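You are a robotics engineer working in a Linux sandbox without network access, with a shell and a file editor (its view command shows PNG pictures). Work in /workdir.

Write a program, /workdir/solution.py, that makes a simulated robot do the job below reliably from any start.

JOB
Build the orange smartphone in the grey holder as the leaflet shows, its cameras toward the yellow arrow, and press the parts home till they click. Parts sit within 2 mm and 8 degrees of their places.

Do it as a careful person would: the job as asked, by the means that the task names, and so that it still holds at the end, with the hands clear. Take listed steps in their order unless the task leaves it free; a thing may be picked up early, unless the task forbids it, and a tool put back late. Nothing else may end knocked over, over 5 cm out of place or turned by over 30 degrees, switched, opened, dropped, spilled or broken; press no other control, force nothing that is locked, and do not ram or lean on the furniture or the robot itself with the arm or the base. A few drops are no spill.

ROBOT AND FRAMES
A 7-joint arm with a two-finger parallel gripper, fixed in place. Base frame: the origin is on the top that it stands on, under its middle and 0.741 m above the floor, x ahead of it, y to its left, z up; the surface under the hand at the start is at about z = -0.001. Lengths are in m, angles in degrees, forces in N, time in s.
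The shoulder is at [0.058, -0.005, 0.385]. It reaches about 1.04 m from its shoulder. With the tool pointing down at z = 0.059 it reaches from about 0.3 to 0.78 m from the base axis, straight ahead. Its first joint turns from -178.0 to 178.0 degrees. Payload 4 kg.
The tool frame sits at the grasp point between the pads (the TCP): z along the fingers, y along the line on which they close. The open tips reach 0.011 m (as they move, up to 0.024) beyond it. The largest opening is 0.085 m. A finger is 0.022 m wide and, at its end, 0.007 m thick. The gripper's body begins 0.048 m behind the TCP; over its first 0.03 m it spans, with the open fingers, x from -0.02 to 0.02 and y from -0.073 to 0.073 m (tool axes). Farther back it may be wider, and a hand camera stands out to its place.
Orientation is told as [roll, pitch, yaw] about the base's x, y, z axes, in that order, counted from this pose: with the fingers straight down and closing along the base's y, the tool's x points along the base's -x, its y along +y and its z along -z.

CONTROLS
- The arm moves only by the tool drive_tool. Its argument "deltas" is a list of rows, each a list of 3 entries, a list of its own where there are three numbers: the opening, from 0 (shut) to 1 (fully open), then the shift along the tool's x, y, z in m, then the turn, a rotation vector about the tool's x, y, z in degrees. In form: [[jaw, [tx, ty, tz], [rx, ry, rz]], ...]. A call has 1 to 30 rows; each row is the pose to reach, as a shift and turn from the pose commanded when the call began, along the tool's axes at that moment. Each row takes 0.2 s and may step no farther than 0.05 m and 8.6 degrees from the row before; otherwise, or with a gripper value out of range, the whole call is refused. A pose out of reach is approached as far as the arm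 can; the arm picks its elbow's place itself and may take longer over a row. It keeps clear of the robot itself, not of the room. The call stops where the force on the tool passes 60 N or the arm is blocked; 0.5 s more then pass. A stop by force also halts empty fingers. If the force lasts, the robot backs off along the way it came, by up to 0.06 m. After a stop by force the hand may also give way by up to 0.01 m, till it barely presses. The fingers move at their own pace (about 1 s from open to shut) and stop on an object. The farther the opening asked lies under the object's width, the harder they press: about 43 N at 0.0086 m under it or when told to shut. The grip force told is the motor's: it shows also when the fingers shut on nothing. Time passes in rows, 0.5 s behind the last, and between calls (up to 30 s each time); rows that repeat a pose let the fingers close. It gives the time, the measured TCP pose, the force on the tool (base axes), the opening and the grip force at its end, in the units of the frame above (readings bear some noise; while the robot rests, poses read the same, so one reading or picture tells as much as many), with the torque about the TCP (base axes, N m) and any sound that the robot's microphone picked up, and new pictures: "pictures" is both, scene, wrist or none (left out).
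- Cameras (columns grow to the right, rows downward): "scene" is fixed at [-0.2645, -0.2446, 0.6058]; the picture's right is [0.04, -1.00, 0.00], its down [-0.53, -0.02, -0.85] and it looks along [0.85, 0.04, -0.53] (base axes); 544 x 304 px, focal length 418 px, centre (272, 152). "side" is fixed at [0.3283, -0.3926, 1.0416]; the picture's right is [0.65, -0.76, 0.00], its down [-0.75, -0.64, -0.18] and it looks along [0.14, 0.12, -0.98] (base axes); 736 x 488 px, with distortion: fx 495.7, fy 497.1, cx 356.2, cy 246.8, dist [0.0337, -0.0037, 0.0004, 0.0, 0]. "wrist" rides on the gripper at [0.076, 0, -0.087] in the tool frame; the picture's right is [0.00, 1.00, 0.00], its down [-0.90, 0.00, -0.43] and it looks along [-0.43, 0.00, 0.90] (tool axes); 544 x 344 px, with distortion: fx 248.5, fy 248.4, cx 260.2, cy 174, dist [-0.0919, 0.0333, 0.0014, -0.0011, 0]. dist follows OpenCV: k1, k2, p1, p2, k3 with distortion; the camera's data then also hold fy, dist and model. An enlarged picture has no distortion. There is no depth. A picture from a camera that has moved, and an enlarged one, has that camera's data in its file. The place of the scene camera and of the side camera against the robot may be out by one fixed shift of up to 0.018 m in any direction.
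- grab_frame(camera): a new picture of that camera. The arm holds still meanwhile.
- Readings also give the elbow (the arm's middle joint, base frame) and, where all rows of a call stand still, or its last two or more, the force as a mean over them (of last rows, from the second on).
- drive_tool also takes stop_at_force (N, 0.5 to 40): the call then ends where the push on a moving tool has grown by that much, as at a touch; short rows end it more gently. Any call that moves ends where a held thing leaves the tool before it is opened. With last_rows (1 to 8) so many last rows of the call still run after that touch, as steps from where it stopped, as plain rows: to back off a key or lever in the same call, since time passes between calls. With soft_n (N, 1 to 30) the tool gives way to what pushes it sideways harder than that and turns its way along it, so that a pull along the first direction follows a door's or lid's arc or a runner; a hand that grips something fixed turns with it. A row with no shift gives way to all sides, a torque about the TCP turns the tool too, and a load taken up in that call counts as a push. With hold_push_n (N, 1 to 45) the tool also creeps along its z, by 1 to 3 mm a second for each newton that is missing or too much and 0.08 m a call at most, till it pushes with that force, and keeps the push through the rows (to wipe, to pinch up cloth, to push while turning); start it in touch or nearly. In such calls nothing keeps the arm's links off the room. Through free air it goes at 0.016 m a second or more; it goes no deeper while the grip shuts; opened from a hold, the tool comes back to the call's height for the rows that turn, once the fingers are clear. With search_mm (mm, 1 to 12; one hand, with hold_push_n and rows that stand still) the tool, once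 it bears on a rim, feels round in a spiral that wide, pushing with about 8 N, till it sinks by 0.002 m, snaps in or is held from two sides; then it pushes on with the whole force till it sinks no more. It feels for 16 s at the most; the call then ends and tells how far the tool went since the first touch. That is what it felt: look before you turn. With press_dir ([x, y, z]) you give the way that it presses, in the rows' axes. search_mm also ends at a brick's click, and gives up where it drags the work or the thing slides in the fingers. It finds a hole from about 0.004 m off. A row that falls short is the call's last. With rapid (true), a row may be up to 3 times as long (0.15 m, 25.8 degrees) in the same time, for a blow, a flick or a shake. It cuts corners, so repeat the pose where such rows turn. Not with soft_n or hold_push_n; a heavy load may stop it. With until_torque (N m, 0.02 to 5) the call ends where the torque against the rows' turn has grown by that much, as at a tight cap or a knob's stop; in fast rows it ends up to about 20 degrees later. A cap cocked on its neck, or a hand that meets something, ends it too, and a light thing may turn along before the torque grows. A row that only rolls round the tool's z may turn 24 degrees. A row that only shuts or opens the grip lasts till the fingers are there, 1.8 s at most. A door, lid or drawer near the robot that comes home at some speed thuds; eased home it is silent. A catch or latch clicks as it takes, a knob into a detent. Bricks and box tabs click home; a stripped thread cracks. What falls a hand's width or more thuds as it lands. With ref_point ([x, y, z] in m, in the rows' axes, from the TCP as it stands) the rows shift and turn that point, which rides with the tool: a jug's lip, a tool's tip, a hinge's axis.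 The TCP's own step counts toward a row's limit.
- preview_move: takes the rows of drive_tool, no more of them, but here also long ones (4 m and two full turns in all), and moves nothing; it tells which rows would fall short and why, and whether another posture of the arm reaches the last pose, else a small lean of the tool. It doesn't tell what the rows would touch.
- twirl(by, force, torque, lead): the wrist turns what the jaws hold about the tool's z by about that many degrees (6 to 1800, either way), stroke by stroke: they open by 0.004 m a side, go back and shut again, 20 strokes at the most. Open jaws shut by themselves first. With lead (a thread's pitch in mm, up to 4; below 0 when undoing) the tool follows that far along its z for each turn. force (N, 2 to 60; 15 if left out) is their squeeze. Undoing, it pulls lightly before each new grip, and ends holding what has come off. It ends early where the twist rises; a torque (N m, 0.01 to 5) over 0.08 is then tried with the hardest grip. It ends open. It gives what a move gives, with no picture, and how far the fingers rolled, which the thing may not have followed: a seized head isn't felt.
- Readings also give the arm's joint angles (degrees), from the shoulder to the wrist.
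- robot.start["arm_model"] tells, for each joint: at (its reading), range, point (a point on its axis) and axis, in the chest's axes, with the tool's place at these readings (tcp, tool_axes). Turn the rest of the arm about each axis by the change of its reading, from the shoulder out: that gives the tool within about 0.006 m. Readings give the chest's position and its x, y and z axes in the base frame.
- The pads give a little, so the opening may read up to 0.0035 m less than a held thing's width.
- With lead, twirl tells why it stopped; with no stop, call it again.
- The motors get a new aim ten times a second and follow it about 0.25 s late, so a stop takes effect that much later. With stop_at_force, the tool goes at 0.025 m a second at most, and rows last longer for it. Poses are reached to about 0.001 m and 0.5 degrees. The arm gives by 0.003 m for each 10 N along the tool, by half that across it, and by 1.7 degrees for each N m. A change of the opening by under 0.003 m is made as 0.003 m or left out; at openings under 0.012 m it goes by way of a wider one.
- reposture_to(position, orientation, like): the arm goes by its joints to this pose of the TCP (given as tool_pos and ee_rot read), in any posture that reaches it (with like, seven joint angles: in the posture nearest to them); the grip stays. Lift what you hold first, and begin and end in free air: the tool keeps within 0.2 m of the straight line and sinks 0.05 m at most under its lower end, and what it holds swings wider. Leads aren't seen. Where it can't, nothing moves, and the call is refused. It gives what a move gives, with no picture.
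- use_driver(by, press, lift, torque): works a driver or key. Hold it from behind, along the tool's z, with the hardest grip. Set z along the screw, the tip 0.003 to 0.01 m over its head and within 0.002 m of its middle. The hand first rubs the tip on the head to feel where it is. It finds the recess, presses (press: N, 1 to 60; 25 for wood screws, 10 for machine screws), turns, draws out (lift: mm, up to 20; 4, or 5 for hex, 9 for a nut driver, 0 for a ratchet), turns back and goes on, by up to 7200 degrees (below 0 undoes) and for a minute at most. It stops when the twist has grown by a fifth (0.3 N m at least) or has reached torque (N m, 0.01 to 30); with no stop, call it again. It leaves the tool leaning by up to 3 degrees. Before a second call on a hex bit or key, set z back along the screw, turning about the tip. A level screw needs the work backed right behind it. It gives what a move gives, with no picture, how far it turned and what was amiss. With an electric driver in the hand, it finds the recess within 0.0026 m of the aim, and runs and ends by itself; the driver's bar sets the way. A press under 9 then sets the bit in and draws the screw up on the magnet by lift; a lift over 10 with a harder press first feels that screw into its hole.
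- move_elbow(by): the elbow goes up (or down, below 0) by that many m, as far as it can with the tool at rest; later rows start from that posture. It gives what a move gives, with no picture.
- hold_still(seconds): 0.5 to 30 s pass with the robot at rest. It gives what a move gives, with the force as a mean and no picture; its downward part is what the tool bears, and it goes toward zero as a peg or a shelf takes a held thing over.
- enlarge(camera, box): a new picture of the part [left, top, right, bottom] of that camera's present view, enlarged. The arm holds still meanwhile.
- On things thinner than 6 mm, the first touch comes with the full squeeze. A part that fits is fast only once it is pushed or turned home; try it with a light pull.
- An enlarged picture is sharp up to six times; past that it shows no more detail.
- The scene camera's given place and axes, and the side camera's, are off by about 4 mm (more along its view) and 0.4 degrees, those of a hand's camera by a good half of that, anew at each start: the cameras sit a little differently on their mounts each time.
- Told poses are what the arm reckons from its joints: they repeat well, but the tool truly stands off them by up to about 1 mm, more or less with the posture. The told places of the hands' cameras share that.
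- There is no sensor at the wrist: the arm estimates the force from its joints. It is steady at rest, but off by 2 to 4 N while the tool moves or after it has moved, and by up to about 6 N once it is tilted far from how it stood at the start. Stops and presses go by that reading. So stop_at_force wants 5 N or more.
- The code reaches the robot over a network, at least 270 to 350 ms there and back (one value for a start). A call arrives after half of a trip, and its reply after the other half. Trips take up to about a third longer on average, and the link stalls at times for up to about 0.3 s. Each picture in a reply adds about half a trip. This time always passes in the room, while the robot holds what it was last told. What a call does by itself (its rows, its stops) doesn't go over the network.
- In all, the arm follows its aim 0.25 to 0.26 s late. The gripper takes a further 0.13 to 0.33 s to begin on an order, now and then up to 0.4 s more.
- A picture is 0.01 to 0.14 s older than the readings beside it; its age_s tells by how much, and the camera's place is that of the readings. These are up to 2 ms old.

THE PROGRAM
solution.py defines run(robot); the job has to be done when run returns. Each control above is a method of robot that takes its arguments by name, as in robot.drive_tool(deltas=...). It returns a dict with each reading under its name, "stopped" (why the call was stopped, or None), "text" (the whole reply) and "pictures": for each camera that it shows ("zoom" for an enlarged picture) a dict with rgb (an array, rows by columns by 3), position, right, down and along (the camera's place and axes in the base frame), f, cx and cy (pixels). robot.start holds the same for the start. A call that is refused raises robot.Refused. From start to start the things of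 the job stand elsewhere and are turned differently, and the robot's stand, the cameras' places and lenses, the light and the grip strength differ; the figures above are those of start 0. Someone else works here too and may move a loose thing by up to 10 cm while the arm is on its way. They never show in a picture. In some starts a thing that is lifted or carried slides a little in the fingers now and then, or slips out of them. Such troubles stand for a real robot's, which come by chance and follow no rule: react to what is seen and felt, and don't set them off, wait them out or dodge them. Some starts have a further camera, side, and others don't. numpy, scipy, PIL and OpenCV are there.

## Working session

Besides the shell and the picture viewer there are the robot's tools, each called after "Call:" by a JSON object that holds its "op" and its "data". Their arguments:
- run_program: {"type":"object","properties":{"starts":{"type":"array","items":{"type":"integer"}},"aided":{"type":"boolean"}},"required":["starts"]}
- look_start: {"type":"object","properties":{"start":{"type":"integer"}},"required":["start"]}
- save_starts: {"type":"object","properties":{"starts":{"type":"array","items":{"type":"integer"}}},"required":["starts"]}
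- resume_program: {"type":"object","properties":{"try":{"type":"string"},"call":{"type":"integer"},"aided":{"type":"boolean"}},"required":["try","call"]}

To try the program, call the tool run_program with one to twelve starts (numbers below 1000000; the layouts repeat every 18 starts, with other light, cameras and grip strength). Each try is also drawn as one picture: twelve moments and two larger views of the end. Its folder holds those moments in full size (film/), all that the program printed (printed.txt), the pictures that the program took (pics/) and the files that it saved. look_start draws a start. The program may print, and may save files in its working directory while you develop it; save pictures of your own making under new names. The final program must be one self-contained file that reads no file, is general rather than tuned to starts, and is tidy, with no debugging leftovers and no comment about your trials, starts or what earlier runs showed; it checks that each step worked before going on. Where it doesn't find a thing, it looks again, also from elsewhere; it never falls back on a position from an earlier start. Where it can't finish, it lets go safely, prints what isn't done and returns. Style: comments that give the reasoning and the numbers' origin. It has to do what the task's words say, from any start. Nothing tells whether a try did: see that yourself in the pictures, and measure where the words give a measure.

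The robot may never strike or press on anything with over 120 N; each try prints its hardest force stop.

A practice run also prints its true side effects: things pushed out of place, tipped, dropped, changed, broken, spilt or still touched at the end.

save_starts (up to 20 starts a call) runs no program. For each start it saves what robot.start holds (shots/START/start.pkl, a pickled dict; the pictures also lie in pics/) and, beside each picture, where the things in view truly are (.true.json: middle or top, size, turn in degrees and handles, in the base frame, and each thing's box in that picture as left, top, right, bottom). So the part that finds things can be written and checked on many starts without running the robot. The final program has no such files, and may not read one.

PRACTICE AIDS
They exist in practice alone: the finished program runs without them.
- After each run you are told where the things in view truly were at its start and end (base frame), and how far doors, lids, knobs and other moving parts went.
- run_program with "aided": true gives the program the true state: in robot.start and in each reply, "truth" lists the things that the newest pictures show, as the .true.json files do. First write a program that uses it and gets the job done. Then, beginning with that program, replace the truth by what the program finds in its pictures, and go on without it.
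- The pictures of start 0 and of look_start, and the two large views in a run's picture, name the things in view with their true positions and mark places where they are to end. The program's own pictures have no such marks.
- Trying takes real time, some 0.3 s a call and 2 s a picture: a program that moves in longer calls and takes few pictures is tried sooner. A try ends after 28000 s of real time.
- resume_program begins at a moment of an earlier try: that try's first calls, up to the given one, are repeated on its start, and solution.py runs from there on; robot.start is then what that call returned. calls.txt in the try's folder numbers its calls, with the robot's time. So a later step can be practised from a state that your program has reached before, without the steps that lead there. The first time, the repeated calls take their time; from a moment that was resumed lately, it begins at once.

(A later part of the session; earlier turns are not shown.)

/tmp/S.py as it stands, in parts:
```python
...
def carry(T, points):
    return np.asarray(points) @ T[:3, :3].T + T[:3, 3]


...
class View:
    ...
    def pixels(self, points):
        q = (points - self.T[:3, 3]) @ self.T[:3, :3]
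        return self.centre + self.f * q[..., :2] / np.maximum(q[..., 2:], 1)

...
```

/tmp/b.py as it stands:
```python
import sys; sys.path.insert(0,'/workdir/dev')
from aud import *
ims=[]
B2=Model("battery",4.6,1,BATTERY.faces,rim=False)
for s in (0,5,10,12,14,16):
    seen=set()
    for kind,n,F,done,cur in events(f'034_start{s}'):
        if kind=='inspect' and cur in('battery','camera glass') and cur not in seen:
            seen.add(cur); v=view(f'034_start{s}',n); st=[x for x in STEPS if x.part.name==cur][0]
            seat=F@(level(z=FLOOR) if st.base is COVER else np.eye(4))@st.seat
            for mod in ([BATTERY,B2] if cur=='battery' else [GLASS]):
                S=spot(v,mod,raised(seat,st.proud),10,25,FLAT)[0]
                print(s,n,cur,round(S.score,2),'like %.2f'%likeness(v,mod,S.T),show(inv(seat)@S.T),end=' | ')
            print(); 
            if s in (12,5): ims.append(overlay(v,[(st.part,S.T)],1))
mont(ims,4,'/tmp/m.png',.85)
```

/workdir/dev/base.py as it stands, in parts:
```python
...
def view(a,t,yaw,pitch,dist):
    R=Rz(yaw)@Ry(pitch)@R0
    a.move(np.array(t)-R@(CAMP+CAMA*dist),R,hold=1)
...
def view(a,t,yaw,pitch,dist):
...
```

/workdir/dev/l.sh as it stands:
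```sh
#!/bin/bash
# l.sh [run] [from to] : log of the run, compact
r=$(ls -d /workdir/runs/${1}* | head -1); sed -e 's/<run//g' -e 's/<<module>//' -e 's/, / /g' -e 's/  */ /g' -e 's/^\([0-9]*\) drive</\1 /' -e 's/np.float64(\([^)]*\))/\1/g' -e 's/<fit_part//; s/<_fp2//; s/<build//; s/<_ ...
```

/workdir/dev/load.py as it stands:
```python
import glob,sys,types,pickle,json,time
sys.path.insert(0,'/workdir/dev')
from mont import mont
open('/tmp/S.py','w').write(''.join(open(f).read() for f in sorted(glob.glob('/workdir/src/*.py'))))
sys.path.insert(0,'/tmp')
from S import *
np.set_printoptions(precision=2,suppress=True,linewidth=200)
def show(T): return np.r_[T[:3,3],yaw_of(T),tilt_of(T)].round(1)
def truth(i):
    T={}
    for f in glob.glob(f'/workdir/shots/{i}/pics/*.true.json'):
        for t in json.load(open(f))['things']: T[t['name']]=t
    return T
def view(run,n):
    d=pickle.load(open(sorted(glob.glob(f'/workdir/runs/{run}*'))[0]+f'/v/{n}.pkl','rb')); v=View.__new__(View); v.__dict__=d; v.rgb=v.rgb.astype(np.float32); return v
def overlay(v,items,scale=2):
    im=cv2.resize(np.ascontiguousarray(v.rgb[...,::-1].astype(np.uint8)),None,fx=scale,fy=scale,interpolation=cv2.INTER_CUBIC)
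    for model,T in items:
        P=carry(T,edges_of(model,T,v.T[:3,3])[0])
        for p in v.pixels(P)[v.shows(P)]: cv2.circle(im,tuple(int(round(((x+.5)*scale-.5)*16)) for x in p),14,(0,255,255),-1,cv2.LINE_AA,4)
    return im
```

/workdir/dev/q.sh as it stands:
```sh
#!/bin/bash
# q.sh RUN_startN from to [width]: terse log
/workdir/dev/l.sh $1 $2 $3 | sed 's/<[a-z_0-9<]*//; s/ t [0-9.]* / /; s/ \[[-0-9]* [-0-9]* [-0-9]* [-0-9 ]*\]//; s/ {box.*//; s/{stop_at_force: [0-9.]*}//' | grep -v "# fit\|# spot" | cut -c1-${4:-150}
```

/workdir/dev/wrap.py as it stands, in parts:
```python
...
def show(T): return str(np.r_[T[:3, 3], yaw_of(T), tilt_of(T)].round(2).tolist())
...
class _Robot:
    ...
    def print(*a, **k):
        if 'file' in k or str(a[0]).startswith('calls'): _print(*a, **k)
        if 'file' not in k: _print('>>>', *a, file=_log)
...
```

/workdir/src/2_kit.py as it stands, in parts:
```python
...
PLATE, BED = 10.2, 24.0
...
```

```bash
cd /workdir && dev/q.sh 086_start133 772 812 130; echo ......; dev/q.sh 086_start133 895 935 130 | grep -v ' look\|jog'
```

```text
772 follow 17 [538.5 -204.7 72.5] [-0.3 -0.6 45.0] F [-1.3 -1.1 -1.4] o 58.8 36.3 
773 look
774 follow 5 [591.9 -257.8 51.8] [-0.3 -0.3 44.5] F [-1.2 0.1 -0.5] o 58.8 36.2 
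775 look
 # RES hold 775 [-0.07 -0.16 0.31] [-0.44 0.08 -0.2 ] o 58.8
776 jog 9 [591.5 -257.5 45.6] [-0.3 -0.3 44.6] F [-0.6 -0.1 0.9] o 58.8 35.9 
777 jog 9 [592.5 -257.3 45.4] [0.0 -0.6 45.1] F [1.0 -1.3 0.1] o 58.8 36.2 
778 jog 9 [591.8 -258.2 45.1] [0.0 -0.6 45.1] F [-0.2 -0.7 0.1] o 58.8 35.8 
779 look
 # RES hold 779 [-0.1 -0.12 0.32] [-0.4 0.2 -0.25] o 58.8
780 jog 9 [592.3 -257.9 45.0] [0.0 -0.6 45.1] F [0.6 -1.3 -0.6] o 58.8 36.3 
781 look
 # RES hold 781 [-0.1 -0.15 0.31] [-0.32 0.29 -0.19] o 58.8
782 jog 9 [592.2 -257.7 44.8] [-0.5 -0.3 45.1] F [-0.8 -1.5 1.5] o 58.8 36.5 
783 jog 6 [592.0 -257.4 45.2] [-0.5 -0.3 45.0] F [0.0 -1.7 -0.1] o 58.8 36.4 
784 jog 9 [591.9 -257.6 45.6] [-0.5 -0.3 45.1] F [-0.6 0.0 -0.7] o 58.8 36.7 
785 jog 6 [592.1 -257.8 44.4] [-0.5 -0.3 45.1] F [-0.9 -0.4 0.4] o 58.8 36.2 
786 jog 6 [592.0 -257.5 45.7] [-0.5 -0.3 45.0] F [0.2 -0.1 1.3] o 58.8 36.4 
787 jog 6 [591.9 -258.3 45.3] [-0.5 -0.3 45.0] F [-0.6 -0.1 1.2] o 58.8 36.4 
788 jog 9 [592.4 -257.0 45.1] [-0.5 -0.3 45.0] F [-1.4 0.5 0.1] o 58.8 36.1 
789 jog 9 [592.2 -258.1 44.7] [-0.5 -0.3 45.0] F [-1.6 0.5 -0.1] o 58.8 36.1 
790 look
 # RES hold 790 [ 0.19 -0.08 0.31] [-0.37 0.47 0.13] o 58.8
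791 jog 9 [591.8 -257.8 45.0] [-0.1 -0.6 44.6] F [0.1 0.4 0.4] o 58.8 36.1 
792 jog 9 [591.4 -258.1 45.3] [-0.7 -0.4 44.7] F [1.2 -0.9 -0.7] o 58.8 36.4 
793 jog 9 [592.4 -257.4 45.3] [-0.7 -0.4 44.7] F [-0.7 -0.5 -1.0] o 58.8 36.0 
794 jog 9 [591.4 -257.6 45.6] [-0.7 -0.4 44.6] F [-1.1 -1.5 0.0] o 58.8 35.8 
795 look
 # RES hold 795 [-0.05 -0.11 0.31] [-0.36 0.36 -0.18] o 58.8
796 jog 9 [592.1 -257.8 44.6] [0.0 -0.3 44.8] F [0.7 -1.4 0.9] o 58.8 36.7 
797 jog 6 [591.9 -257.7 45.0] [0.0 -0.3 44.8] F [0.2 -0.1 0.7] o 58.8 36.0 
798 look
 # RES hold 798 [-0.09 -0.12 0.32] [-0.43 0.26 -0.25] o 58.8
799 jog 9 [592.1 -257.5 45.5] [-0.3 -0.1 45.2] F [-0.7 -1.5 0.3] o 58.8 36.4 
800 jog 9 [592.3 -257.8 45.4] [-0.2 -0.6 44.8] F [-1.4 -1.2 0.4] o 58.8 35.9 
801 look
 # RES hold 801 [-0.11 -0.12 0.31] [-0.39 0.34 -0.18] o 58.8
802 jog 9 [591.8 -257.3 45.3] [-0.2 -0.6 44.8] F [-1.4 -1.1 2.5] o 58.8 36.0 
803 jog 9 [591.9 -258.2 45.3] [-0.2 -0.6 44.8] F [0.9 -1.1 0.5] o 58.8 36.0 
804 look
 # RES hold 804 [-0.1 -0.09 0.31] [-0.49 0.25 -0.2 ] o 58.8
805 touch 3  [591.7 -258.4 42.7] [-0.2 -0.6 44.8] F [-0.7 -0.7 0.2] o 58.8 35.8 
806 grip 1 [591.7 -258.4 42.6] [-0.2 -0.6 44.8] F [-0.5 -0.7 0.1] o 63.3 0.0 
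807 let_go 5 [591.6 -258.5 58.8] [-0.2 -0.6 44.8] F [0.0 0.6 -1.4] o 63.3 0.0 
808 follow 7 [623.8 -225.8 120.5] [-0.3 -0.2 44.8] F [-0.1 -0.4 0.0] o 0.0 27.0 
809 look
 # RES inspect 809 orange cover [0.13 0.39 1.4 -0.65 0.0]
810 follow 7 [592.0 -257.5 63.9] [-0.1 0.2 44.8] F [0.2 -0.5 -0.7] o 0.0 26.4 
811 follow 4 [592.5 -257.6 57.7] [0.3 -0.1 44.8] F [-0.2 -0.5 0.6] o 0.0 26.7 
812 touch 15  [592.4 -258.2 51.3] [0.3 -0.1 44.8] F [-1.8 -1.3 1.6] o 0.0 26.8 row 11 
 # RES feel 812 z 27.76 off -0.40
......
 # RES hold 896 [0.04 0.38 0.32] [ 0.4 0.56 -0.06] o 58.8
 # RES hold 898 [0.05 0.37 0.32] [ 0.34 0.4 -0.06] o 58.8
 # RES hold 899 [0.04 0.38 0.32] [ 0.34 0.39 -0.05] o 58.8
900 touch 3  [591.8 -257.7 42.4] [-0.5 0.4 45.2] F [0.5 -0.3 -1.4] o 58.8 36.3 
901 grip 1 [591.7 -258.1 42.4] [-0.5 0.4 45.2] F [0.5 -0.4 -1.1] o 63.3 0.1 
902 let_go 5 [592.0 -257.7 59.3] [-0.5 0.4 45.2] F [0.0 -0.6 -1.9] o 63.3 0.1 
903 follow 7 [623.1 -225.6 119.7] [0.0 0.3 45.1] F [0.3 -0.3 -1.1] o 0.0 28.3 
 # RES inspect 904 orange cover [0.12 0.95 1.4 0.61 0.0]
905 follow 7 [592.9 -258.3 63.9] [0.0 -0.1 45.7] F [-0.2 0.0 -0.5] o 0.0 28.4 
906 follow 4 [592.4 -256.9 56.9] [0.0 -0.1 45.7] F [-0.2 1.1 2.0] o 0.0 28.6 
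907 touch 15  [593.2 -257.4 51.4] [-0.2 -0.2 45.6] F [0.4 0.0 1.5] o 0.0 27.1 row 13 
 # RES feel 907 z 27.86 off -0.30
908 nudge 6 [592.4 -257.4 51.3] [-0.5 -0.2 45.1] F [1.0 0.5 3.5] o 0.0 26.9 
909 rise 5 [591.6 -257.5 61.1] [-0.4 -0.2 45.1] F [-0.4 0.8 -0.6] o 0.0 28.8 
 # RES nudge 909
910 follow 7 [623.9 -226.5 120.3] [0.3 -0.1 45.1] F [-0.3 -0.3 -0.1] o 0.0 28.5 
 # RES inspect 911 orange cover [-0.29 0.08 1.4 -0.11 0.0]
912 follow 7 [591.5 -257.8 64.7] [0.0 0.3 45.1] F [-0.2 -0.4 0.4] o 0.0 28.7 
913 follow 4 [592.3 -258.3 56.2] [0.1 -0.2 44.8] F [-0.3 -1.0 0.3] o 0.0 28.1 
914 touch 15  [593.2 -258.8 51.3] [0.1 -0.2 44.8] F [-0.2 -0.3 1.3] o 0.0 26.8 row 11 
 # RES feel 914 z 27.76 off -0.40
915 press 2 [593.0 -259.1 51.1] [0.0 -0.3 44.8] F [0.1 0.1 4.6] o 0.0 27.5 
916 press 2 [593.5 -259.0 50.9] [0.0 -0.2 44.9] F [-1.4 0.2 9.3] o 0.0 27.0 
917 press 2 [593.5 -258.8 50.7] [-0.1 -0.3 44.9] F [-3.2 1.1 14.2] o 0.0 27.0 
918 press 2 [593.2 -258.6 49.7] [-0.1 -0.3 44.9] F [-3.1 2.0 17.3] o 0.0 26.6 {heard: snap}
919 press 2 [593.3 -258.6 49.6] [-0.1 -0.3 44.9] F [-5.0 2.6 22.9] o 0.0 27.2 
920 press 6 [592.4 -258.4 59.2] [0.1 -0.2 44.8] F [0.5 -1.2 -1.2] o 0.0 28.7 
 # RES ====== fingerprint sensor call 920 real 1711
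 # RES plan fingerprint sensor 0 [668.91 -407.68 -1.66 -44.67 0.0] (w 11.8 yaw 180 shift -5.5 lean 4 foot 0 turn 0 doubts 0)
921 follow 17 [671.0 -410.5 64.0] [0.1 4.0 135.3] F [-0.7 0.4 -0.8] o 41.4 0.1 
 # readings 922 [(1.0 0 [670.09 -408.87 4.64 -44.67 0.33]) (0.7 0 [668.36 -407.82 -0.43 -44.78 5.88])]
 # RES examine 922 0 [670.16 -408.94 4.83 -55.21 0.0]
 # RES plan fingerprint sensor 0 [670.16 -408.94 4.83 -55.21 0.0] (w 11.8 yaw 180 shift -5.5 lean 4 foot 0 turn 0 doubts 0)
923 follow 7 [673.2 -412.0 64.7] [0.1 4.0 125.0] F [-0.2 -0.3 -0.8] o 41.4 0.0 
 # readings 924 [(1.0 0 [670.06 -408.86 4.33 -55.21 0.5]) (1.0 0 [670.04 -408.83 4.25 -55.21 0.57])]
 # RES examine 924 0 [670.18 -409.03 4.69 -55.21 0.0]
 # RES plan fingerprint sensor 0 [670.18 -409.03 4.69 -55.21 0.0] (w 11.8 yaw 180 shift -5.5 lean 4 foot 0 turn 0 doubts 0)
925 follow 7 [672.0 -412.1 32.3] [-0.3 4.0 124.6] F [-1.2 -0.4 0.3] o 16.3 0.1 
926 touch 22  [672.1 -412.1 21.1] [-0.2 4.0 124.5] F [-1.5 -0.2 0.6] o 16.6 0.4 row 18 
929 grip 1 [672.2 -412.0 27.1] [-0.3 4.1 124.6] F [-0.9 0.4 -0.5] o 13.7 0.1 
930 grip 1 [672.2 -411.9 27.1] [-0.3 4.1 124.6] F [-0.8 0.7 -0.4] o 11.8 26.9 
 # RES hold 931 [-0.22 -0.01 -0.06] [ 0.11 -0.25 0.17] o 11.8
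932 pick 9 [672.4 -412.2 63.6] [-0.3 4.0 124.6] F [-0.3 0.5 -0.6] o 11.8 26.5 
933 follow 11 [613.2 -242.8 64.1] [0.3 3.8 134.8] F [-0.1 -0.4 -0.9] o 11.8 26.7 
934 follow 4 [613.5 -243.1 61.2] [0.3 3.8 134.8] F [0.3 -0.4 -0.5] o 11.8 26.7 
 # RES hold 935 [-0.32 0.13 -0.06] [-0.03 -0.73 0.18] o 11.8
```

```bash
cd /workdir && dev/q.sh 086_start133 813 876 130 | grep -v ' look\|jog\|follow\|RES nudge\|rise' | sed 's/ o [0-9. ]*//' | awk '/press/{n++; if(n%3!=0 && $0 !~ /heard/) next} {print}' | head -50; echo; dev/q.sh 086_start145 775 880 130 | grep -v ' look\|jog\|follow\|RES nudge\|rise\|RES hold' | sed 's/ o [0-9. ]*//' | head -50
```

```text
815 press 2 [592.5 -258.6 51.0] [0.1 -0.2 44.8] F [-5.0 0.6 16.0]
818 press 2 [592.4 -258.5 50.8] [-0.3 -0.3 44.8] F [-7.2 0.8 29.7]
821 press 2 [592.1 -258.4 50.8] [-0.6 -0.4 44.8] F [-8.1 2.1 41.3]
824 press 2 [592.0 -258.3 50.7] [-1.0 -0.5 44.8] F [-8.8 2.2 50.2]
829 touch 15  [593.0 -257.8 51.6] [0.2 -0.1 43.8] F [-1.3 0.3 1.2]row 11 
 # RES feel 829 z 28.06 off -0.10
830 nudge 5 [592.9 -257.5 51.5] [0.0 -0.2 44.3] F [-0.8 0.9 4.0]
831 nudge 18 [593.1 -257.6 51.5] [0.1 0.0 44.7] F [-1.3 0.4 5.5]
 # RES inspect 834 orange cover [-0.13 0.9 1.4 -0.95 0.0]
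837 touch 15  [593.5 -257.1 51.4] [0.0 0.1 43.9] F [-1.1 -0.7 0.9]row 10 
 # RES feel 837 z 27.86 off -0.30
838 nudge 6 [593.5 -257.2 51.3] [-0.1 0.0 44.7] F [-1.1 -0.2 3.6]
839 nudge 18 [593.6 -257.6 51.3] [-0.1 -0.3 44.9] F [-0.3 0.3 4.7]
 # RES inspect 842 orange cover [0.09 0.15 1.4 -0.83 0.0]
845 touch 15  [592.6 -257.6 51.4] [0.1 0.0 44.0] F [-1.3 -0.3 1.4]row 10 
 # RES feel 845 z 27.86 off -0.30
846 nudge 5 [592.8 -257.7 51.3] [0.1 -0.1 44.5] F [-2.5 0.8 4.9]
847 nudge 18 [593.0 -257.7 51.3] [0.1 0.1 45.1] F [-2.1 1.4 5.8]
 # RES inspect 850 orange cover [0.17 0.09 1.4 -0.62 0.0]
853 touch 15  [592.0 -257.8 51.6] [0.0 -0.1 45.1] F [-1.1 -0.2 1.2]row 10 
 # RES feel 853 z 28.06 off -0.10
854 press 2 [592.1 -257.9 51.5] [0.0 -0.1 45.1] F [-2.6 0.8 6.1]
857 press 2 [592.1 -257.9 51.2] [-0.3 -0.3 45.1] F [-4.8 1.8 20.2]
860 press 2 [592.0 -257.8 51.1] [-0.6 -0.3 45.1] F [-6.9 2.5 32.1]
863 press 2 [591.9 -258.1 51.0] [-1.0 -0.4 45.1] F [-9.2 3.0 44.4]
866 press 2 [591.7 -258.0 50.9] [-1.5 -0.5 45.1] F [-7.4 2.2 52.4]
870 touch 15  [592.7 -257.9 51.5] [0.1 0.2 44.1] F [0.1 -0.2 1.0]row 11 
 # RES feel 870 z 27.96 off -0.20
871 nudge 5 [592.9 -257.9 51.4] [-0.1 0.1 44.6] F [1.0 -0.8 3.4]
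872 nudge 18 [592.9 -257.9 51.4] [-0.1 0.1 44.6] F [0.2 -0.1 5.1]
 # RES inspect 875 orange cover [0.08 0.33 1.4 -0.84 0.0]
>>> the orange cover does not go home as it lies
 # RES ====== orange cover call 876 real 1656
 # RES plan orange cover 0 [592.35 -257.66 20.36 -46.09 0.0] (w 59 yaw 90 shift 0.0 lean 0 foot 0 turn 0 doubts 0)

 # RES slide 775 [0.4 0.1 0. ]
 # RES slide 778 [0.3 0.1 0. ]
 # RES slide 780 [ 0.1 -0.1 1.2]
 # RES slide 789 [ 0.1 -0.1 1.2]
 # RES slide 791 [ 0.1 -0.1 1.4]
 # RES slide 793 [ 0.1 -0.1 1.4]
 # RES slide 796 [ 0.2 -0.1 1.2]
801 touch 3  [524.4 -227.7 41.3] [-0.2 0.3 -147.1] F [2.4 0.2 1.7]
802 grip 1 [524.4 -227.6 41.3] [-0.2 0.3 -147.1] F [2.3 0.1 1.9]
803 let_go 5 [524.5 -227.6 58.2] [-0.2 0.3 -147.1] F [1.0 -0.7 1.1]
 # RES inspect 805 orange cover [0.1 0.64 1.4 -1.39 0.0]
808 touch 15  [526.1 -227.1 50.7] [-0.1 -0.3 -148.2] F [0.2 -1.3 1.1]row 11 
 # RES feel 808 z 27.16 off 0.10
809 nudge 5 [525.8 -227.2 50.6] [0.2 0.0 -146.9] F [1.1 -0.3 4.7]
810 nudge 18 [525.8 -227.7 50.4] [-0.4 0.0 -146.9] F [0.4 1.0 7.7]
 # RES inspect 813 orange cover [0.29 -0.27 1.4 -1.42 0.0]
816 touch 15  [525.8 -227.0 50.7] [0.2 0.0 -148.0] F [-0.7 -0.4 2.8]row 9y 
 # RES feel 816 z 27.16 off 0.10
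817 nudge 5 [526.0 -227.1 50.6] [0.2 -0.1 -146.7] F [-3.3 -0.9 7.1]
818 nudge 18 [526.0 -227.1 50.5] [0.3 -0.1 -146.7] F [-4.0 -1.5 9.2]
 # RES inspect 821 orange cover [-0.13 -0.32 1.4 -1.43 0.0]
824 touch 15  [525.0 -227.2 50.6] [-0.1 0.0 -148.3] F [1.4 -2.0 1.9]row 10 
 # RES feel 824 z 27.06 off 0.00
825 nudge 5 [525.1 -227.3 50.5] [-0.1 0.0 -146.9] F [0.4 -1.5 6.1]
826 nudge 18 [525.9 -227.2 50.2] [0.0 0.0 -146.9] F [-0.1 -2.4 7.6]
 # RES inspect 829 orange cover [0.33 0.03 1.4 -1.4 0.0]
832 touch 15  [525.6 -227.9 50.6] [-0.2 0.2 -148.1] F [2.6 -1.0 2.6]row 10 
 # RES feel 832 z 27.06 off 0.00
833 nudge 5 [525.7 -227.8 50.5] [-0.1 0.1 -147.0] F [1.3 -0.2 6.2]
834 nudge 18 [525.6 -227.7 50.5] [0.1 0.1 -146.5] F [1.5 -0.4 7.6]
 # RES inspect 837 orange cover [-0.11 0.21 1.4 -1.32 0.0]
>>> the orange cover does not go home as it lies
 # RES ====== orange cover call 838 real 1596
 # RES plan orange cover 0 [525.26 -226.82 19.26 -57.97 0.0] (w 59 yaw -90 shift 0.0 lean 0 foot 0 turn 0 doubts 0)
 # readings 840 [(0.82 0 [524.95 -227.02 18.66 -58.02 0.35]) (0.82 0 [524.95 -227.02 18.66 -58.02 0.35])]
 # RES examine 840 0 [524.95 -227.02 18.76 -58.01 0.0]
 # RES plan orange cover 0 [524.95 -227.02 18.76 -58.01 0.0] (w 59 yaw -90 shift 0.0 lean 0 foot 0 turn 0 doubts 0)
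842 touch 22  [525.4 -226.7 20.8] [-0.3 0.1 -148.0] F [1.7 -1.5 2.1]
848 grip 1 [525.1 -227.2 37.8] [0.3 0.1 -148.0] F [2.0 -1.5 0.2]
849 grip 1 [525.1 -227.2 37.9] [0.3 0.1 -148.0] F [1.9 -1.7 0.8]
851 pick 8 [525.0 -226.9 63.6] [0.3 0.1 -148.0] F [0.1 -1.5 -0.2]
866 touch 3  [525.1 -227.3 41.8] [0.0 0.8 -146.9] F [2.2 -1.4 2.4]
867 grip 1 [525.0 -227.3 41.8] [-0.1 0.8 -146.9] F [2.1 -1.3 2.7]
868 let_go 5 [525.1 -226.9 58.7] [0.0 0.9 -146.9] F [1.5 -1.3 -0.2]
 # RES inspect 870 orange cover [0.35 0.21 1.4 0.36 0.0]
873 touch 15  [525.2 -227.1 50.4] [-0.1 0.0 -146.9] F [0.3 -0.7 2.0]row 11 
 # RES feel 873 z 26.86 off -0.20
874 press 2 [525.5 -227.1 50.2] [-0.1 0.0 -146.9] F [-1.0 -0.2 7.1]
875 press 2 [525.7 -227.1 50.0] [0.0 0.0 -146.9] F [-1.6 0.7 12.3]
876 press 2 [525.7 -227.2 50.1] [0.1 0.1 -146.9] F [-2.3 1.4 17.7]
```

```bash
cd /workdir && cat dev/b.py; cat dev/w.sh; grep "fit locate" runs/086_start133/log.txt | tail -12 | cut -c1-140; grep "fit locate" runs/086_start145/log.txt | tail -14 | cut -c1-140; cd dev; cat > t.py <<'E'
from b import *
for run,ns in (('086_start133',(773,809,850,875,904,911)),('086_start145',(805,837,870))):
    st=pickle.load(open(sorted(glob.glob(f'../runs/{run}/state/[0-9]*.pkl'))[-1],'rb'))
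    print(run,'holder',show(st['at']['holder']))
    for n in ns:
        v=view(run,n)
        print(n,[(k[-6:],t['centre'],t['yaw']) for k,t in v.truth.items() if 'frame' in k or 'cover' in k or 'holder' in k or 'jack' in k or 'port' in k])
E
python3 t.py
```

```text
from load import *
import re
def state(run,n=None):
    fs=sorted(glob.glob(f'/workdir/runs/{run}/state/*.pkl'),key=lambda f:int(f.split('/')[-1][:-4]))
    d=pickle.load(open(f'/workdir/runs/{run}/state/{n}.pkl' if n else fs[0],'rb'))
    d['start'] = pickle.load(open(d['dir'] + '/state/start.pk', 'rb')); d['over'] = [pickle.load(open(d['dir'] + f'/state/over{j}.pk', 'rb')) for j in range(d['nover'])]
    M={m.name:m for m in [HOLDER]+[x.part for x in STEPS]}
    s=Job(types.SimpleNamespace(start=d['start'])); s.arm.mount,s.bench.table=d['mount'],d['table']
    s.bench.stands,s.bench.last=({M[k]:b for k,b in d[f].items()} for f in('stands','last'))
    s.at.update({M[k]:T for k,T in d['at'].items()}); s.bench.mats=np.unpackbits(d['mats'])[:s.bench.mats.size].reshape(s.bench.mats.shape)-.5
    s.built=[STEPS[k] for k in d['built']]; s.bench.fallen={M[k] for k in d['fallen']}
    s.bench.shapes={M[k]:([M[k]]+M[k].overturned)[j] for k,j in d['shapes'].items()}; s.bench.mirages=[(M[k],T) for k,T in d['mirages']]; s.arm.T,s.arm.joints,s.tried=d['T'],d['joints'],d['tried']
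    for vd,a in d['over']:
        v=View.__new__(View); v.__dict__=vd; s.bench.overviews.append((v,a))
    return s
#!/bin/bash
# w.sh run cols scale start:n ...   (n = call; the last picture at or before it; suffix r = raw)
rm -f /tmp/m.png
python3 - "$@" <<'P'
import sys,os,pickle,cv2,numpy as np
sys.path.insert(0,'/workdir/dev'); from mont import mont
ims=[]
for a in sys.argv[4:]:
    *R,s,n=a.split(":"); r=f"/workdir/runs/{(R or sys.argv[1:])[0]}_start{s}"; k=int(n.strip('r'))
    while not os.path.exists(f'{r}/v/{k}.pkl'): k-=1
    f=f'{r}/v/{k}.jpg'
    im=cv2.imread(f) if os.path.exists(f) and 'r' not in n else np.ascontiguousarray(pickle.load(open(f'{r}/v/{k}.pkl','rb'))['rgb'][...,::-1])
    im[:24,:130]=0; cv2.putText(im,f'{s}:{k}',(4,20),0,.8,(255,255,255),2); ims.append(im)
mont(ims,int(sys.argv[2]),'/tmp/m.png',float(sys.argv[3]))
P
   # fit locate frame [716] [592.11, -258.03, 16.56, -44.95, 0.0] d [0.34, -0.44, 0.0, -0.19, 0.0]
   # fit locate frame [725] [591.71, -258.17, 16.56, -44.83, 0.0] d [-0.18, -0.39, 0.0, 0.12, 0.0]
   # fit locate frame [734] [591.79, -257.81, 16.56, -44.9, 0.0] d [-0.2, 0.31, 0.0, -0.06, 0.0]
   # fit locate frame [773] [592.06, -257.84, 16.56, -45.25, 0.0] d [0.21, 0.17, 0.0, -0.36, 0.0]
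   # fit locate frame [890] [591.8, -258.06, 16.56, -45.02, 0.0] d [-0.03, -0.34, 0.0, 0.23, 0.0]
   # fit locate orange cover [935] [591.82, -258.75, 18.96, -44.82, 0.0] d [0.51, -0.47, 0.0, 0.2, 0.0]
   # fit locate orange cover [938] [591.59, -258.86, 18.96, -44.76, 0.0] d [-0.09, -0.24, 0.0, 0.07, 0.0]
   # fit locate orange cover [943] [591.11, -258.6, 18.96, -44.87, 0.0] d [-0.52, -0.15, 0.0, -0.11, 0.0]
   # fit locate orange cover [966] [592.13, -259.05, 18.96, -44.46, 0.0] d [1.04, 0.4, 0.0, 0.41, 0.0]
   # fit locate orange cover [968] [592.18, -258.99, 18.96, -44.68, 0.0] d [0.0, 0.07, 0.0, -0.22, 0.0]
   # fit locate orange cover [971] [592.21, -258.96, 18.96, -44.82, 0.0] d [0.0, 0.05, 0.0, -0.13, 0.0]
   # fit locate orange cover [976] [592.26, -258.66, 18.96, -44.82, 0.0] d [-0.18, 0.24, 0.0, -0.0, 0.0]
   # fit locate frame [698] [525.8, -226.74, 15.46, -56.47, 0.0] d [-0.16, -0.05, 0.0, 0.17, 0.0]
   # fit locate frame [707] [525.81, -227.04, 15.46, -56.5, 0.0] d [0.25, -0.15, 0.0, -0.02, 0.0]
   # fit locate frame [715] [525.09, -226.82, 15.46, -56.51, 0.0] d [-0.58, -0.47, 0.0, -0.01, 0.0]
   # fit locate frame [723] [524.87, -227.73, 15.46, -56.53, 0.0] d [0.63, -0.69, 0.0, -0.03, 0.0]
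   # fit locate frame [731] [525.3, -227.03, 15.46, -56.56, 0.0] d [-0.34, 0.75, 0.0, -0.03, 0.0]
   # fit locate frame [773] [525.14, -227.03, 15.46, -56.65, 0.0] d [-0.09, -0.14, 0.0, -0.08, 0.0]
   # fit locate frame [853] [525.05, -226.77, 15.46, -56.73, 0.0] d [-0.26, 0.07, 0.0, -0.08, 0.0]
   # fit locate orange cover [895] [525.15, -227.05, 17.86, -56.63, 0.0] d [0.28, -0.08, 0.0, 0.11, 0.0]
   # fit locate orange cover [900] [525.33, -227.13, 17.86, -56.67, 0.0] d [0.17, 0.11, 0.0, -0.05, 0.0]
   # fit locate orange cover [906] [525.67, -227.38, 17.86, -55.98, 0.0] d [0.4, 0.14, 0.0, 0.69, 0.0]
   # fit locate orange cover [911] [525.65, -226.69, 17.86, -56.79, 0.0] d [-0.59, 0.37, 0.0, -0.81, 0.0]
   # fit locate orange cover [932] [525.43, -226.8, 17.86, -56.16, 0.0] d [-0.03, -0.25, 0.0, 0.63, 0.0]
   # fit locate orange cover [935] [525.4, -226.94, 17.86, -56.19, 0.0] d [0.1, -0.11, 0.0, -0.03, 0.0]
   # fit locate orange cover [940] [525.65, -226.93, 17.86, -56.01, 0.0] d [0.13, 0.22, 0.0, 0.18, 0.0]
086_start133 holder [ 591.2 -258.9   -7.6  -44.7    0. ]
773 [(' frame', [0.592, -0.259, 0.018], -45.0), ('e jack', [0.643, -0.239, 0.02], -45.0), (' board', [0.55, -0.287, 0.02], -46.0)]
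809 [(' frame', [0.592, -0.259, 0.018], -45.0), ('e jack', [0.643, -0.239, 0.02], -45.0), (' board', [0.549, -0.287, 0.02], -46.0)]
850 [(' frame', [0.592, -0.259, 0.018], -45.0), ('e jack', [0.643, -0.239, 0.02], -45.0), (' board', [0.549, -0.287, 0.02], -46.0)]
875 [(' frame', [0.592, -0.259, 0.018], -45.0), ('e jack', [0.643, -0.239, 0.02], -45.0), (' board', [0.549, -0.287, 0.02], -46.0)]
904 [(' frame', [0.592, -0.259, 0.018], -45.0), ('e jack', [0.643, -0.239, 0.02], -45.0), (' board', [0.549, -0.287, 0.02], -46.0)]
911 [(' frame', [0.592, -0.259, 0.018], -45.0), ('e jack', [0.643, -0.239, 0.02], -45.0), (' board', [0.549, -0.287, 0.02], -46.0)]
086_start145 holder [ 525.7 -227.6   -8.5  -56.5    0. ]
805 [(' frame', [0.525, -0.228, 0.017], -57.0), ('e jack', [0.579, -0.219, 0.02], -57.0), (' board', [0.478, -0.246, 0.02], -56.0)]
837 [(' frame', [0.525, -0.227, 0.017], -57.0), ('e jack', [0.579, -0.218, 0.02], -57.0), (' board', [0.477, -0.246, 0.02], -56.0)]
870 [(' frame', [0.525, -0.227, 0.017], -57.0), ('e jack', [0.579, -0.218, 0.02], -57.0), (' board', [0.477, -0.246, 0.02], -56.0)]
```

```bash
cd /workdir/dev && cat > t.py <<'E'
from b import *
ims=[]
for run,ns in (('086_start133',(809,850,904,911)),('086_start145',(805,837,870))):
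    st=pickle.load(open(sorted(glob.glob(f'../runs/{run}/state/[0-9]*.pkl'))[-1],'rb'))
    H=st['at']['holder']
    for n in ns:
        v=view(run,n)
        xs,ys=np.meshgrid(np.arange(-40,40,.2),np.arange(74,-74,-.2))
        P=carry(H,np.dstack([xs,ys,0*xs+BED+3.8]))
        im=cv2.remap(np.clip(v.rgb,0,255).astype(np.uint8),v.pixels(P).astype(np.float32),None,cv2.INTER_CUBIC)[...,::-1].copy()
        im=(255*(im/255.)**.7).astype(np.uint8)
        cv2.putText(im,str(n),(150,380),0,1,(255,255,255),2); ims.append(im)
cv2.imwrite('/tmp/m.png',cv2.resize(np.hstack(ims),None,fx=.65,fy=.65,interpolation=cv2.INTER_AREA))
E
python3 t.py
```

```text
(no output)
```

View /tmp/m.png

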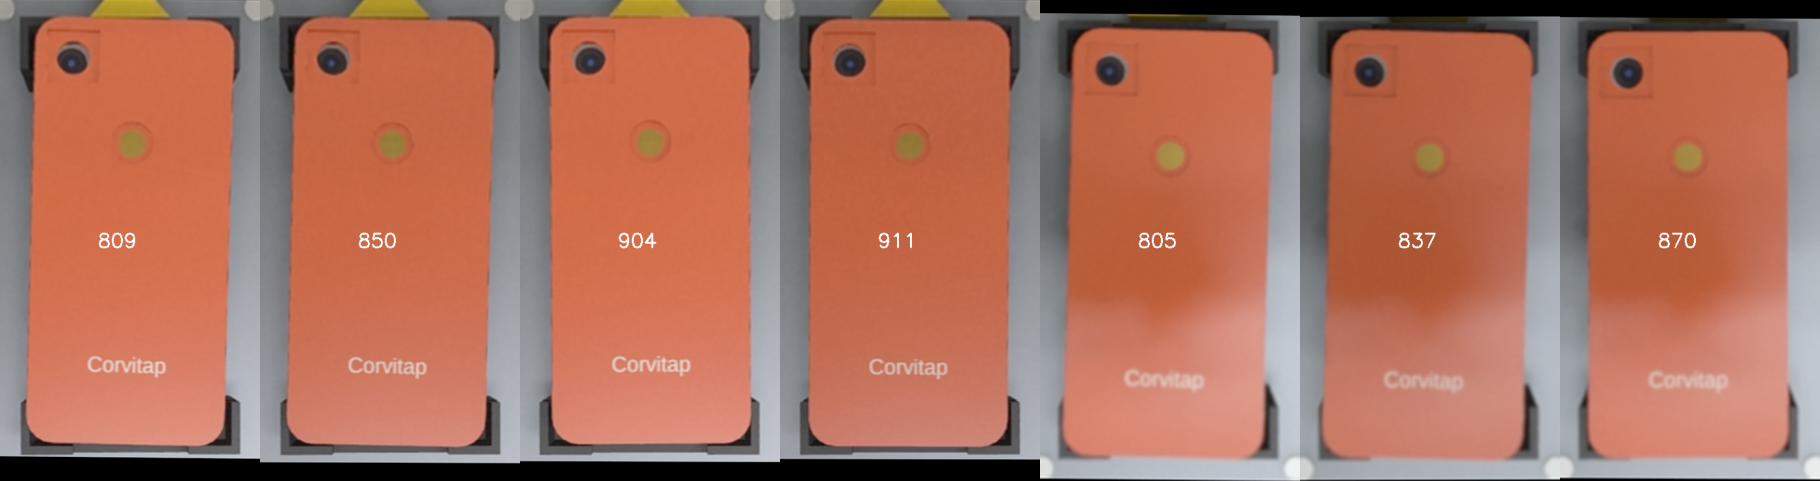

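```bash
cd /workdir && grep -c "pop" runs/08[46]*/log.txt | grep -v ':0'; for s in 143 144 146; do n=$(grep -m1 "pop" runs/086_start$s/log.txt | cut -d' ' -f1); dev/q.sh 086_start$s $((n-5)) $((n)) 130| sed 's/ o [0-9. ]*//'; echo; done; dev/q.sh 086_start143 618 634 130 | grep -v "follow\|look"| sed 's/ o [0-9. ]*//'
```

```text
runs/086_start143/log.txt:1
runs/086_start144/log.txt:1
runs/086_start146/log.txt:1
620 follow 4 [565.1 -1.1 52.9] [-0.1 0.1 -123.3] F [1.5 -0.3 -2.5]
621 touch 15  [566.0 -1.1 48.2] [-0.1 0.1 -123.3] F [0.4 -1.3 -2.1]row 11 
 # RES feel 621 z 24.66 off -0.10
622 press 2 [566.0 -1.2 48.0] [0.0 0.2 -123.3] F [0.2 -1.1 2.2]
623 press 2 [565.9 -1.3 47.7] [0.1 0.2 -123.3] F [-1.7 -1.1 7.9]{heard: snap}
624 press 2 [565.9 -1.3 47.5] [0.1 0.2 -123.3] F [-3.5 -1.2 12.6]
625 press 6 [565.2 -1.3 55.7] [-0.1 0.1 -123.3] F [1.3 -1.7 -3.7]{heard: pop}

554 press 2 [580.2 -198.5 49.3] [-0.2 0.1 -140.3] F [2.4 0.3 3.2]
555 press 2 [580.4 -198.5 49.2] [-0.2 0.1 -140.2] F [0.2 0.9 8.6]
556 press 2 [580.5 -198.5 49.1] [-0.2 0.1 -140.2] F [-2.2 1.7 14.3]
557 press 2 [580.5 -198.6 48.4] [-0.1 0.2 -140.1] F [-3.1 2.3 18.6]{heard: snap}
558 press 2 [580.4 -198.5 48.3] [0.1 0.3 -140.1] F [-3.2 1.1 21.8]
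559 press 6 [579.7 -198.5 57.2] [-0.2 0.1 -140.3] F [0.6 2.2 -1.6]{heard: pop}

621 follow 4 [598.2 182.1 60.5] [0.0 0.1 78.3] F [-0.5 0.9 -1.1]
622 touch 15  [598.5 182.1 54.8] [0.0 0.1 78.3] F [-0.2 0.7 0.4]row 10 
 # RES feel 622 z 31.26 off -0.40
623 press 2 [598.8 182.1 54.6] [0.0 0.0 78.3] F [-1.6 0.2 4.8]
624 press 2 [598.7 182.3 54.4] [-0.1 0.0 78.2] F [-2.6 -0.3 9.3]{heard: snap}
625 press 2 [598.6 182.3 54.3] [-0.1 0.0 78.2] F [-4.1 -0.8 13.5]
626 press 6 [598.3 182.0 62.3] [0.0 0.1 78.3] F [-1.0 -1.1 -2.4]{heard: pop}

 # RES inspect 618 battery [-0.3 0.48 1.4 -0.54 0.0]
621 touch 15  [566.0 -1.1 48.2] [-0.1 0.1 -123.3] F [0.4 -1.3 -2.1]row 11 
 # RES feel 621 z 24.66 off -0.10
622 press 2 [566.0 -1.2 48.0] [0.0 0.2 -123.3] F [0.2 -1.1 2.2]
623 press 2 [565.9 -1.3 47.7] [0.1 0.2 -123.3] F [-1.7 -1.1 7.9]{heard: snap}
624 press 2 [565.9 -1.3 47.5] [0.1 0.2 -123.3] F [-3.5 -1.2 12.6]
625 press 6 [565.2 -1.3 55.7] [-0.1 0.1 -123.3] F [1.3 -1.7 -3.7]{heard: pop}
628 touch 15  [566.5 -1.1 48.3] [0.2 -0.3 -123.8] F [1.4 -1.6 -0.9]row 10 
 # RES feel 628 z 24.76 off 0.00
629 nudge 5 [566.6 -1.1 48.2] [0.3 -0.1 -123.4] F [1.3 -1.5 1.7]
630 nudge 18 [566.7 -1.4 48.1] [0.1 -0.4 -122.9] F [1.0 -0.7 3.3]
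631 rise 5 [566.0 -2.2 57.0] [0.0 -0.5 -122.9] F [2.2 -0.9 -3.6]
 # RES nudge 631
 # RES inspect 633 battery [-0.23 -0.12 1.4 0.58 0.0]
```

```bash
cd /workdir && dev/l.sh 086_start138 769 850 | grep -v "^[0-9]* \(follow\|jog\|grip\|touch\|pick\|let_go\|rise\)\|fit" | cut -c1-170 | head -60
```

```text
769 press<seat_part<attempt 6 t 1565.0 [331.1 -125.2 62.1] [-0.2 -0.2 133.3] F [-1.7 1.0 0.5] o 0.0 36.2 
 # RES ====== fingerprint sensor call 769 real 1369
 # RES plan fingerprint sensor 0 [218.99 -253.72 1.92 -136.94 0.0] (w 11.8 yaw -90 shift 0.0 lean 0 foot 0 turn 0 doubts 0)
771 look<examine<g<approach<pick {box: [215 143 309 203]}
 # readings 771 [(0.99 0 [217.46 -252.64 3.94 -136.94 0.47]) (0.99 0 [217.48 -252.66 4.0 -136.94 0.42])]
 # RES examine 771 0 [217.58 -252.76 4.24 -135.37 0.0]
 # RES plan fingerprint sensor 0 [217.58 -252.76 4.24 -135.37 0.0] (w 11.8 yaw -90 shift 0.0 lean 0 foot 0 turn 0 doubts 0)
777 look<pick<attempt {box: [185 155 341 253]}
 # spot fingerprint sensor 777 [(0.37 [218.1 -253.58 5.97 -135.36 0.2]) (0.19 [218.99 -254.53 5.97 -135.37 0.26])] 0.0s
 # RES hold 777 [ 0.22 0.45 -0.03] [ 0.25 -0.03 -0.07] o 12.0
781 look<place<attempt {box: [188 150 337 244]}
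 # spot fingerprint sensor 781 [(0.34 [348.99 -144.38 40.17 -137.16 0.34])] 0.0s
 # RES hold 781 [ 0.19 0.48 -0.03] [-0.17 -0.29 -0.06] o 12.0
784 look<place<attempt {box: [186 155 341 253]}
 # spot fingerprint sensor 784 [(0.33 [349.5 -144.12 32.57 -137.16 0.31]) (0.11 [349.55 -145.07 32.57 -137.16 0.02])] 0.0s
 # RES hold 784 [ 0.24 0.45 -0.03] [ 0.23 -0.11 -0.07] o 12.0
789 look<place<attempt {box: [185 154 341 253]}
 # spot fingerprint sensor 789 [(0.27 [349.28 -144.18 32.47 -137.16 0.44]) (0.19 [349.21 -145.16 32.47 -137.16 0.06])] 0.0s
>>> the fingerprint sensor does not sit in the fingers
 # RES ====== fingerprint sensor call 795 real 1420
 # RES plan fingerprint sensor 0 [438.5 -107.98 -3.83 -155.97 0.44] (w 11.8 yaw 90 shift 0.0 lean 0 foot 0 turn 0 doubts 0)
797 look<examine<g<approach<pick {box: [216 141 308 199]}
 # readings 797 [(1.0 0 [438.3 -106.79 -4.43 -155.97 1.38]) (1.0 0 [438.36 -106.9 -4.69 -155.98 1.58])]
 # RES examine 797 0 [438.11 -106.5 -3.75 -135.62 0.0]
 # RES plan fingerprint sensor 0 [438.11 -106.5 -3.75 -135.62 0.0] (w 11.8 yaw 90 shift 0.0 lean 0 foot 0 turn 0 doubts 0)
799 look<examine<g<approach<pick {box: [216 141 308 198]}
 # readings 799 [(1.0 0 [438.49 -107.03 -5.17 -135.64 1.91]) (1.0 0 [438.53 -107.07 -5.28 -135.64 2.02])]
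 # RES examine 799 0 [437.95 -106.57 -3.81 -135.62 0.0]
 # RES plan fingerprint sensor 0 [437.95 -106.57 -3.81 -135.62 0.0] (w 11.8 yaw 90 shift 0.0 lean 0 foot 0 turn 0 doubts 0)
808 look<pick<attempt {box: [185 153 339 251]}
 # spot fingerprint sensor 808 [(0.36 [439.22 -106.83 -5.04 -135.52 0.41]) (0.11 [438.26 -105.82 -5.05 -135.52 0.51])] 0.0s
 # RES hold 808 [-0.28 -0.14 -1.54] [-0.81 0.01 0.08] o 12.0
 # RES slide 808 [-0.4 0.4 0. ]
812 look<place<attempt {box: [190 150 336 243]}
>>> the fingerprint sensor does not sit in the fingers
 # RES ====== fingerprint sensor call 818 real 1454
 # RES plan fingerprint sensor 0 [458.35 -129.17 -5.14 -162.92 0.61] (w 11.8 yaw 90 shift 0.0 lean 0 foot 0 turn tip-1 doubts 0)
820 look<examine<g<approach<pick {box: [217 140 307 197]}
 # readings 820 [(1.0 0 [457.61 -128.63 -4.62 -162.93 1.41]) (1.0 0 [457.58 -128.52 -4.38 -162.93 1.26])]
 # RES examine 820 0 [457.45 -128.29 -3.87 -135.62 0.0]
 # RES plan fingerprint sensor 0 [457.45 -128.29 -3.87 -135.62 0.0] (w 11.8 yaw 0 shift 0.0 lean 0 foot 0 turn 0 doubts 0)
822 look<examine<g<approach<pick {box: [216 141 308 199]}
 # readings 822 [(1.0 0 [457.65 -129.64 -5.56 -135.62 1.15]) (1.0 0 [457.6 -129.68 -5.68 -135.62 1.28])]
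 # RES examine 822 0 [457.79 -129.48 -5.04 -135.62 0.0]
 # RES plan fingerprint sensor 0 [457.79 -129.48 -5.04 -135.62 0.0] (w 11.8 yaw 0 shift 0.0 lean 0 foot 0 turn 0 doubts 0)
830 look<pick<attempt {box: [184 154 338 251]}
 # spot fingerprint sensor 830 [(0.29 [458.4 -130.11 -4.93 -135.62 0.54]) (0.16 [459.37 -129.15 -4.93 -135.62 0.19])] 0.0s
>>> the fingerprint sensor does not sit in the fingers
 # RES ====== fingerprint sensor call 833 real 1469
 # RES plan fingerprint sensor 0 [457.84 -129.44 -5.03 -135.62 0.0] (w 11.8 yaw 90 shift 0.0 lean 0 foot 0 turn 0 doubts 0)
835 look<examine<g<approach<pick {box: [216 141 307 199]}
 # readings 835 [(1.0 0 [456.57 -128.13 -4.02 -135.63 0.86]) (1.0 0 [456.65 -128.22 -4.25 -135.63 1.06])]
 # RES examine 835 0 [456.4 -128.0 -3.62 -135.62 0.0]
 # RES plan fingerprint sensor 0 [456.4 -128.0 -3.62 -135.62 0.0] (w 11.8 yaw 90 shift 0.0 lean 0 foot 0 turn 0 doubts 0)
843 look<pick<attempt {box: [185 154 339 252]}
 # spot fingerprint sensor 843 [(0.29 [457.74 -128.36 -5.13 -135.63 0.65]) (0.16 [456.77 -127.38 -5.13 -135.63 0.21])] 0.0s
>>> the fingerprint sensor does not sit in the fingers
 # RES ====== fingerprint sensor call 846 real 1482
849 reposture<travel<oversee<tiles<survey<g<approach 0 t 1736.8 [332.6 -125.9 360.3] [-0.2 -0.1 -114.9] F [-1.3 -0.9 -1.8] o 0.0 38.0 [-63 4 -40 112 3 65 86] 
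```

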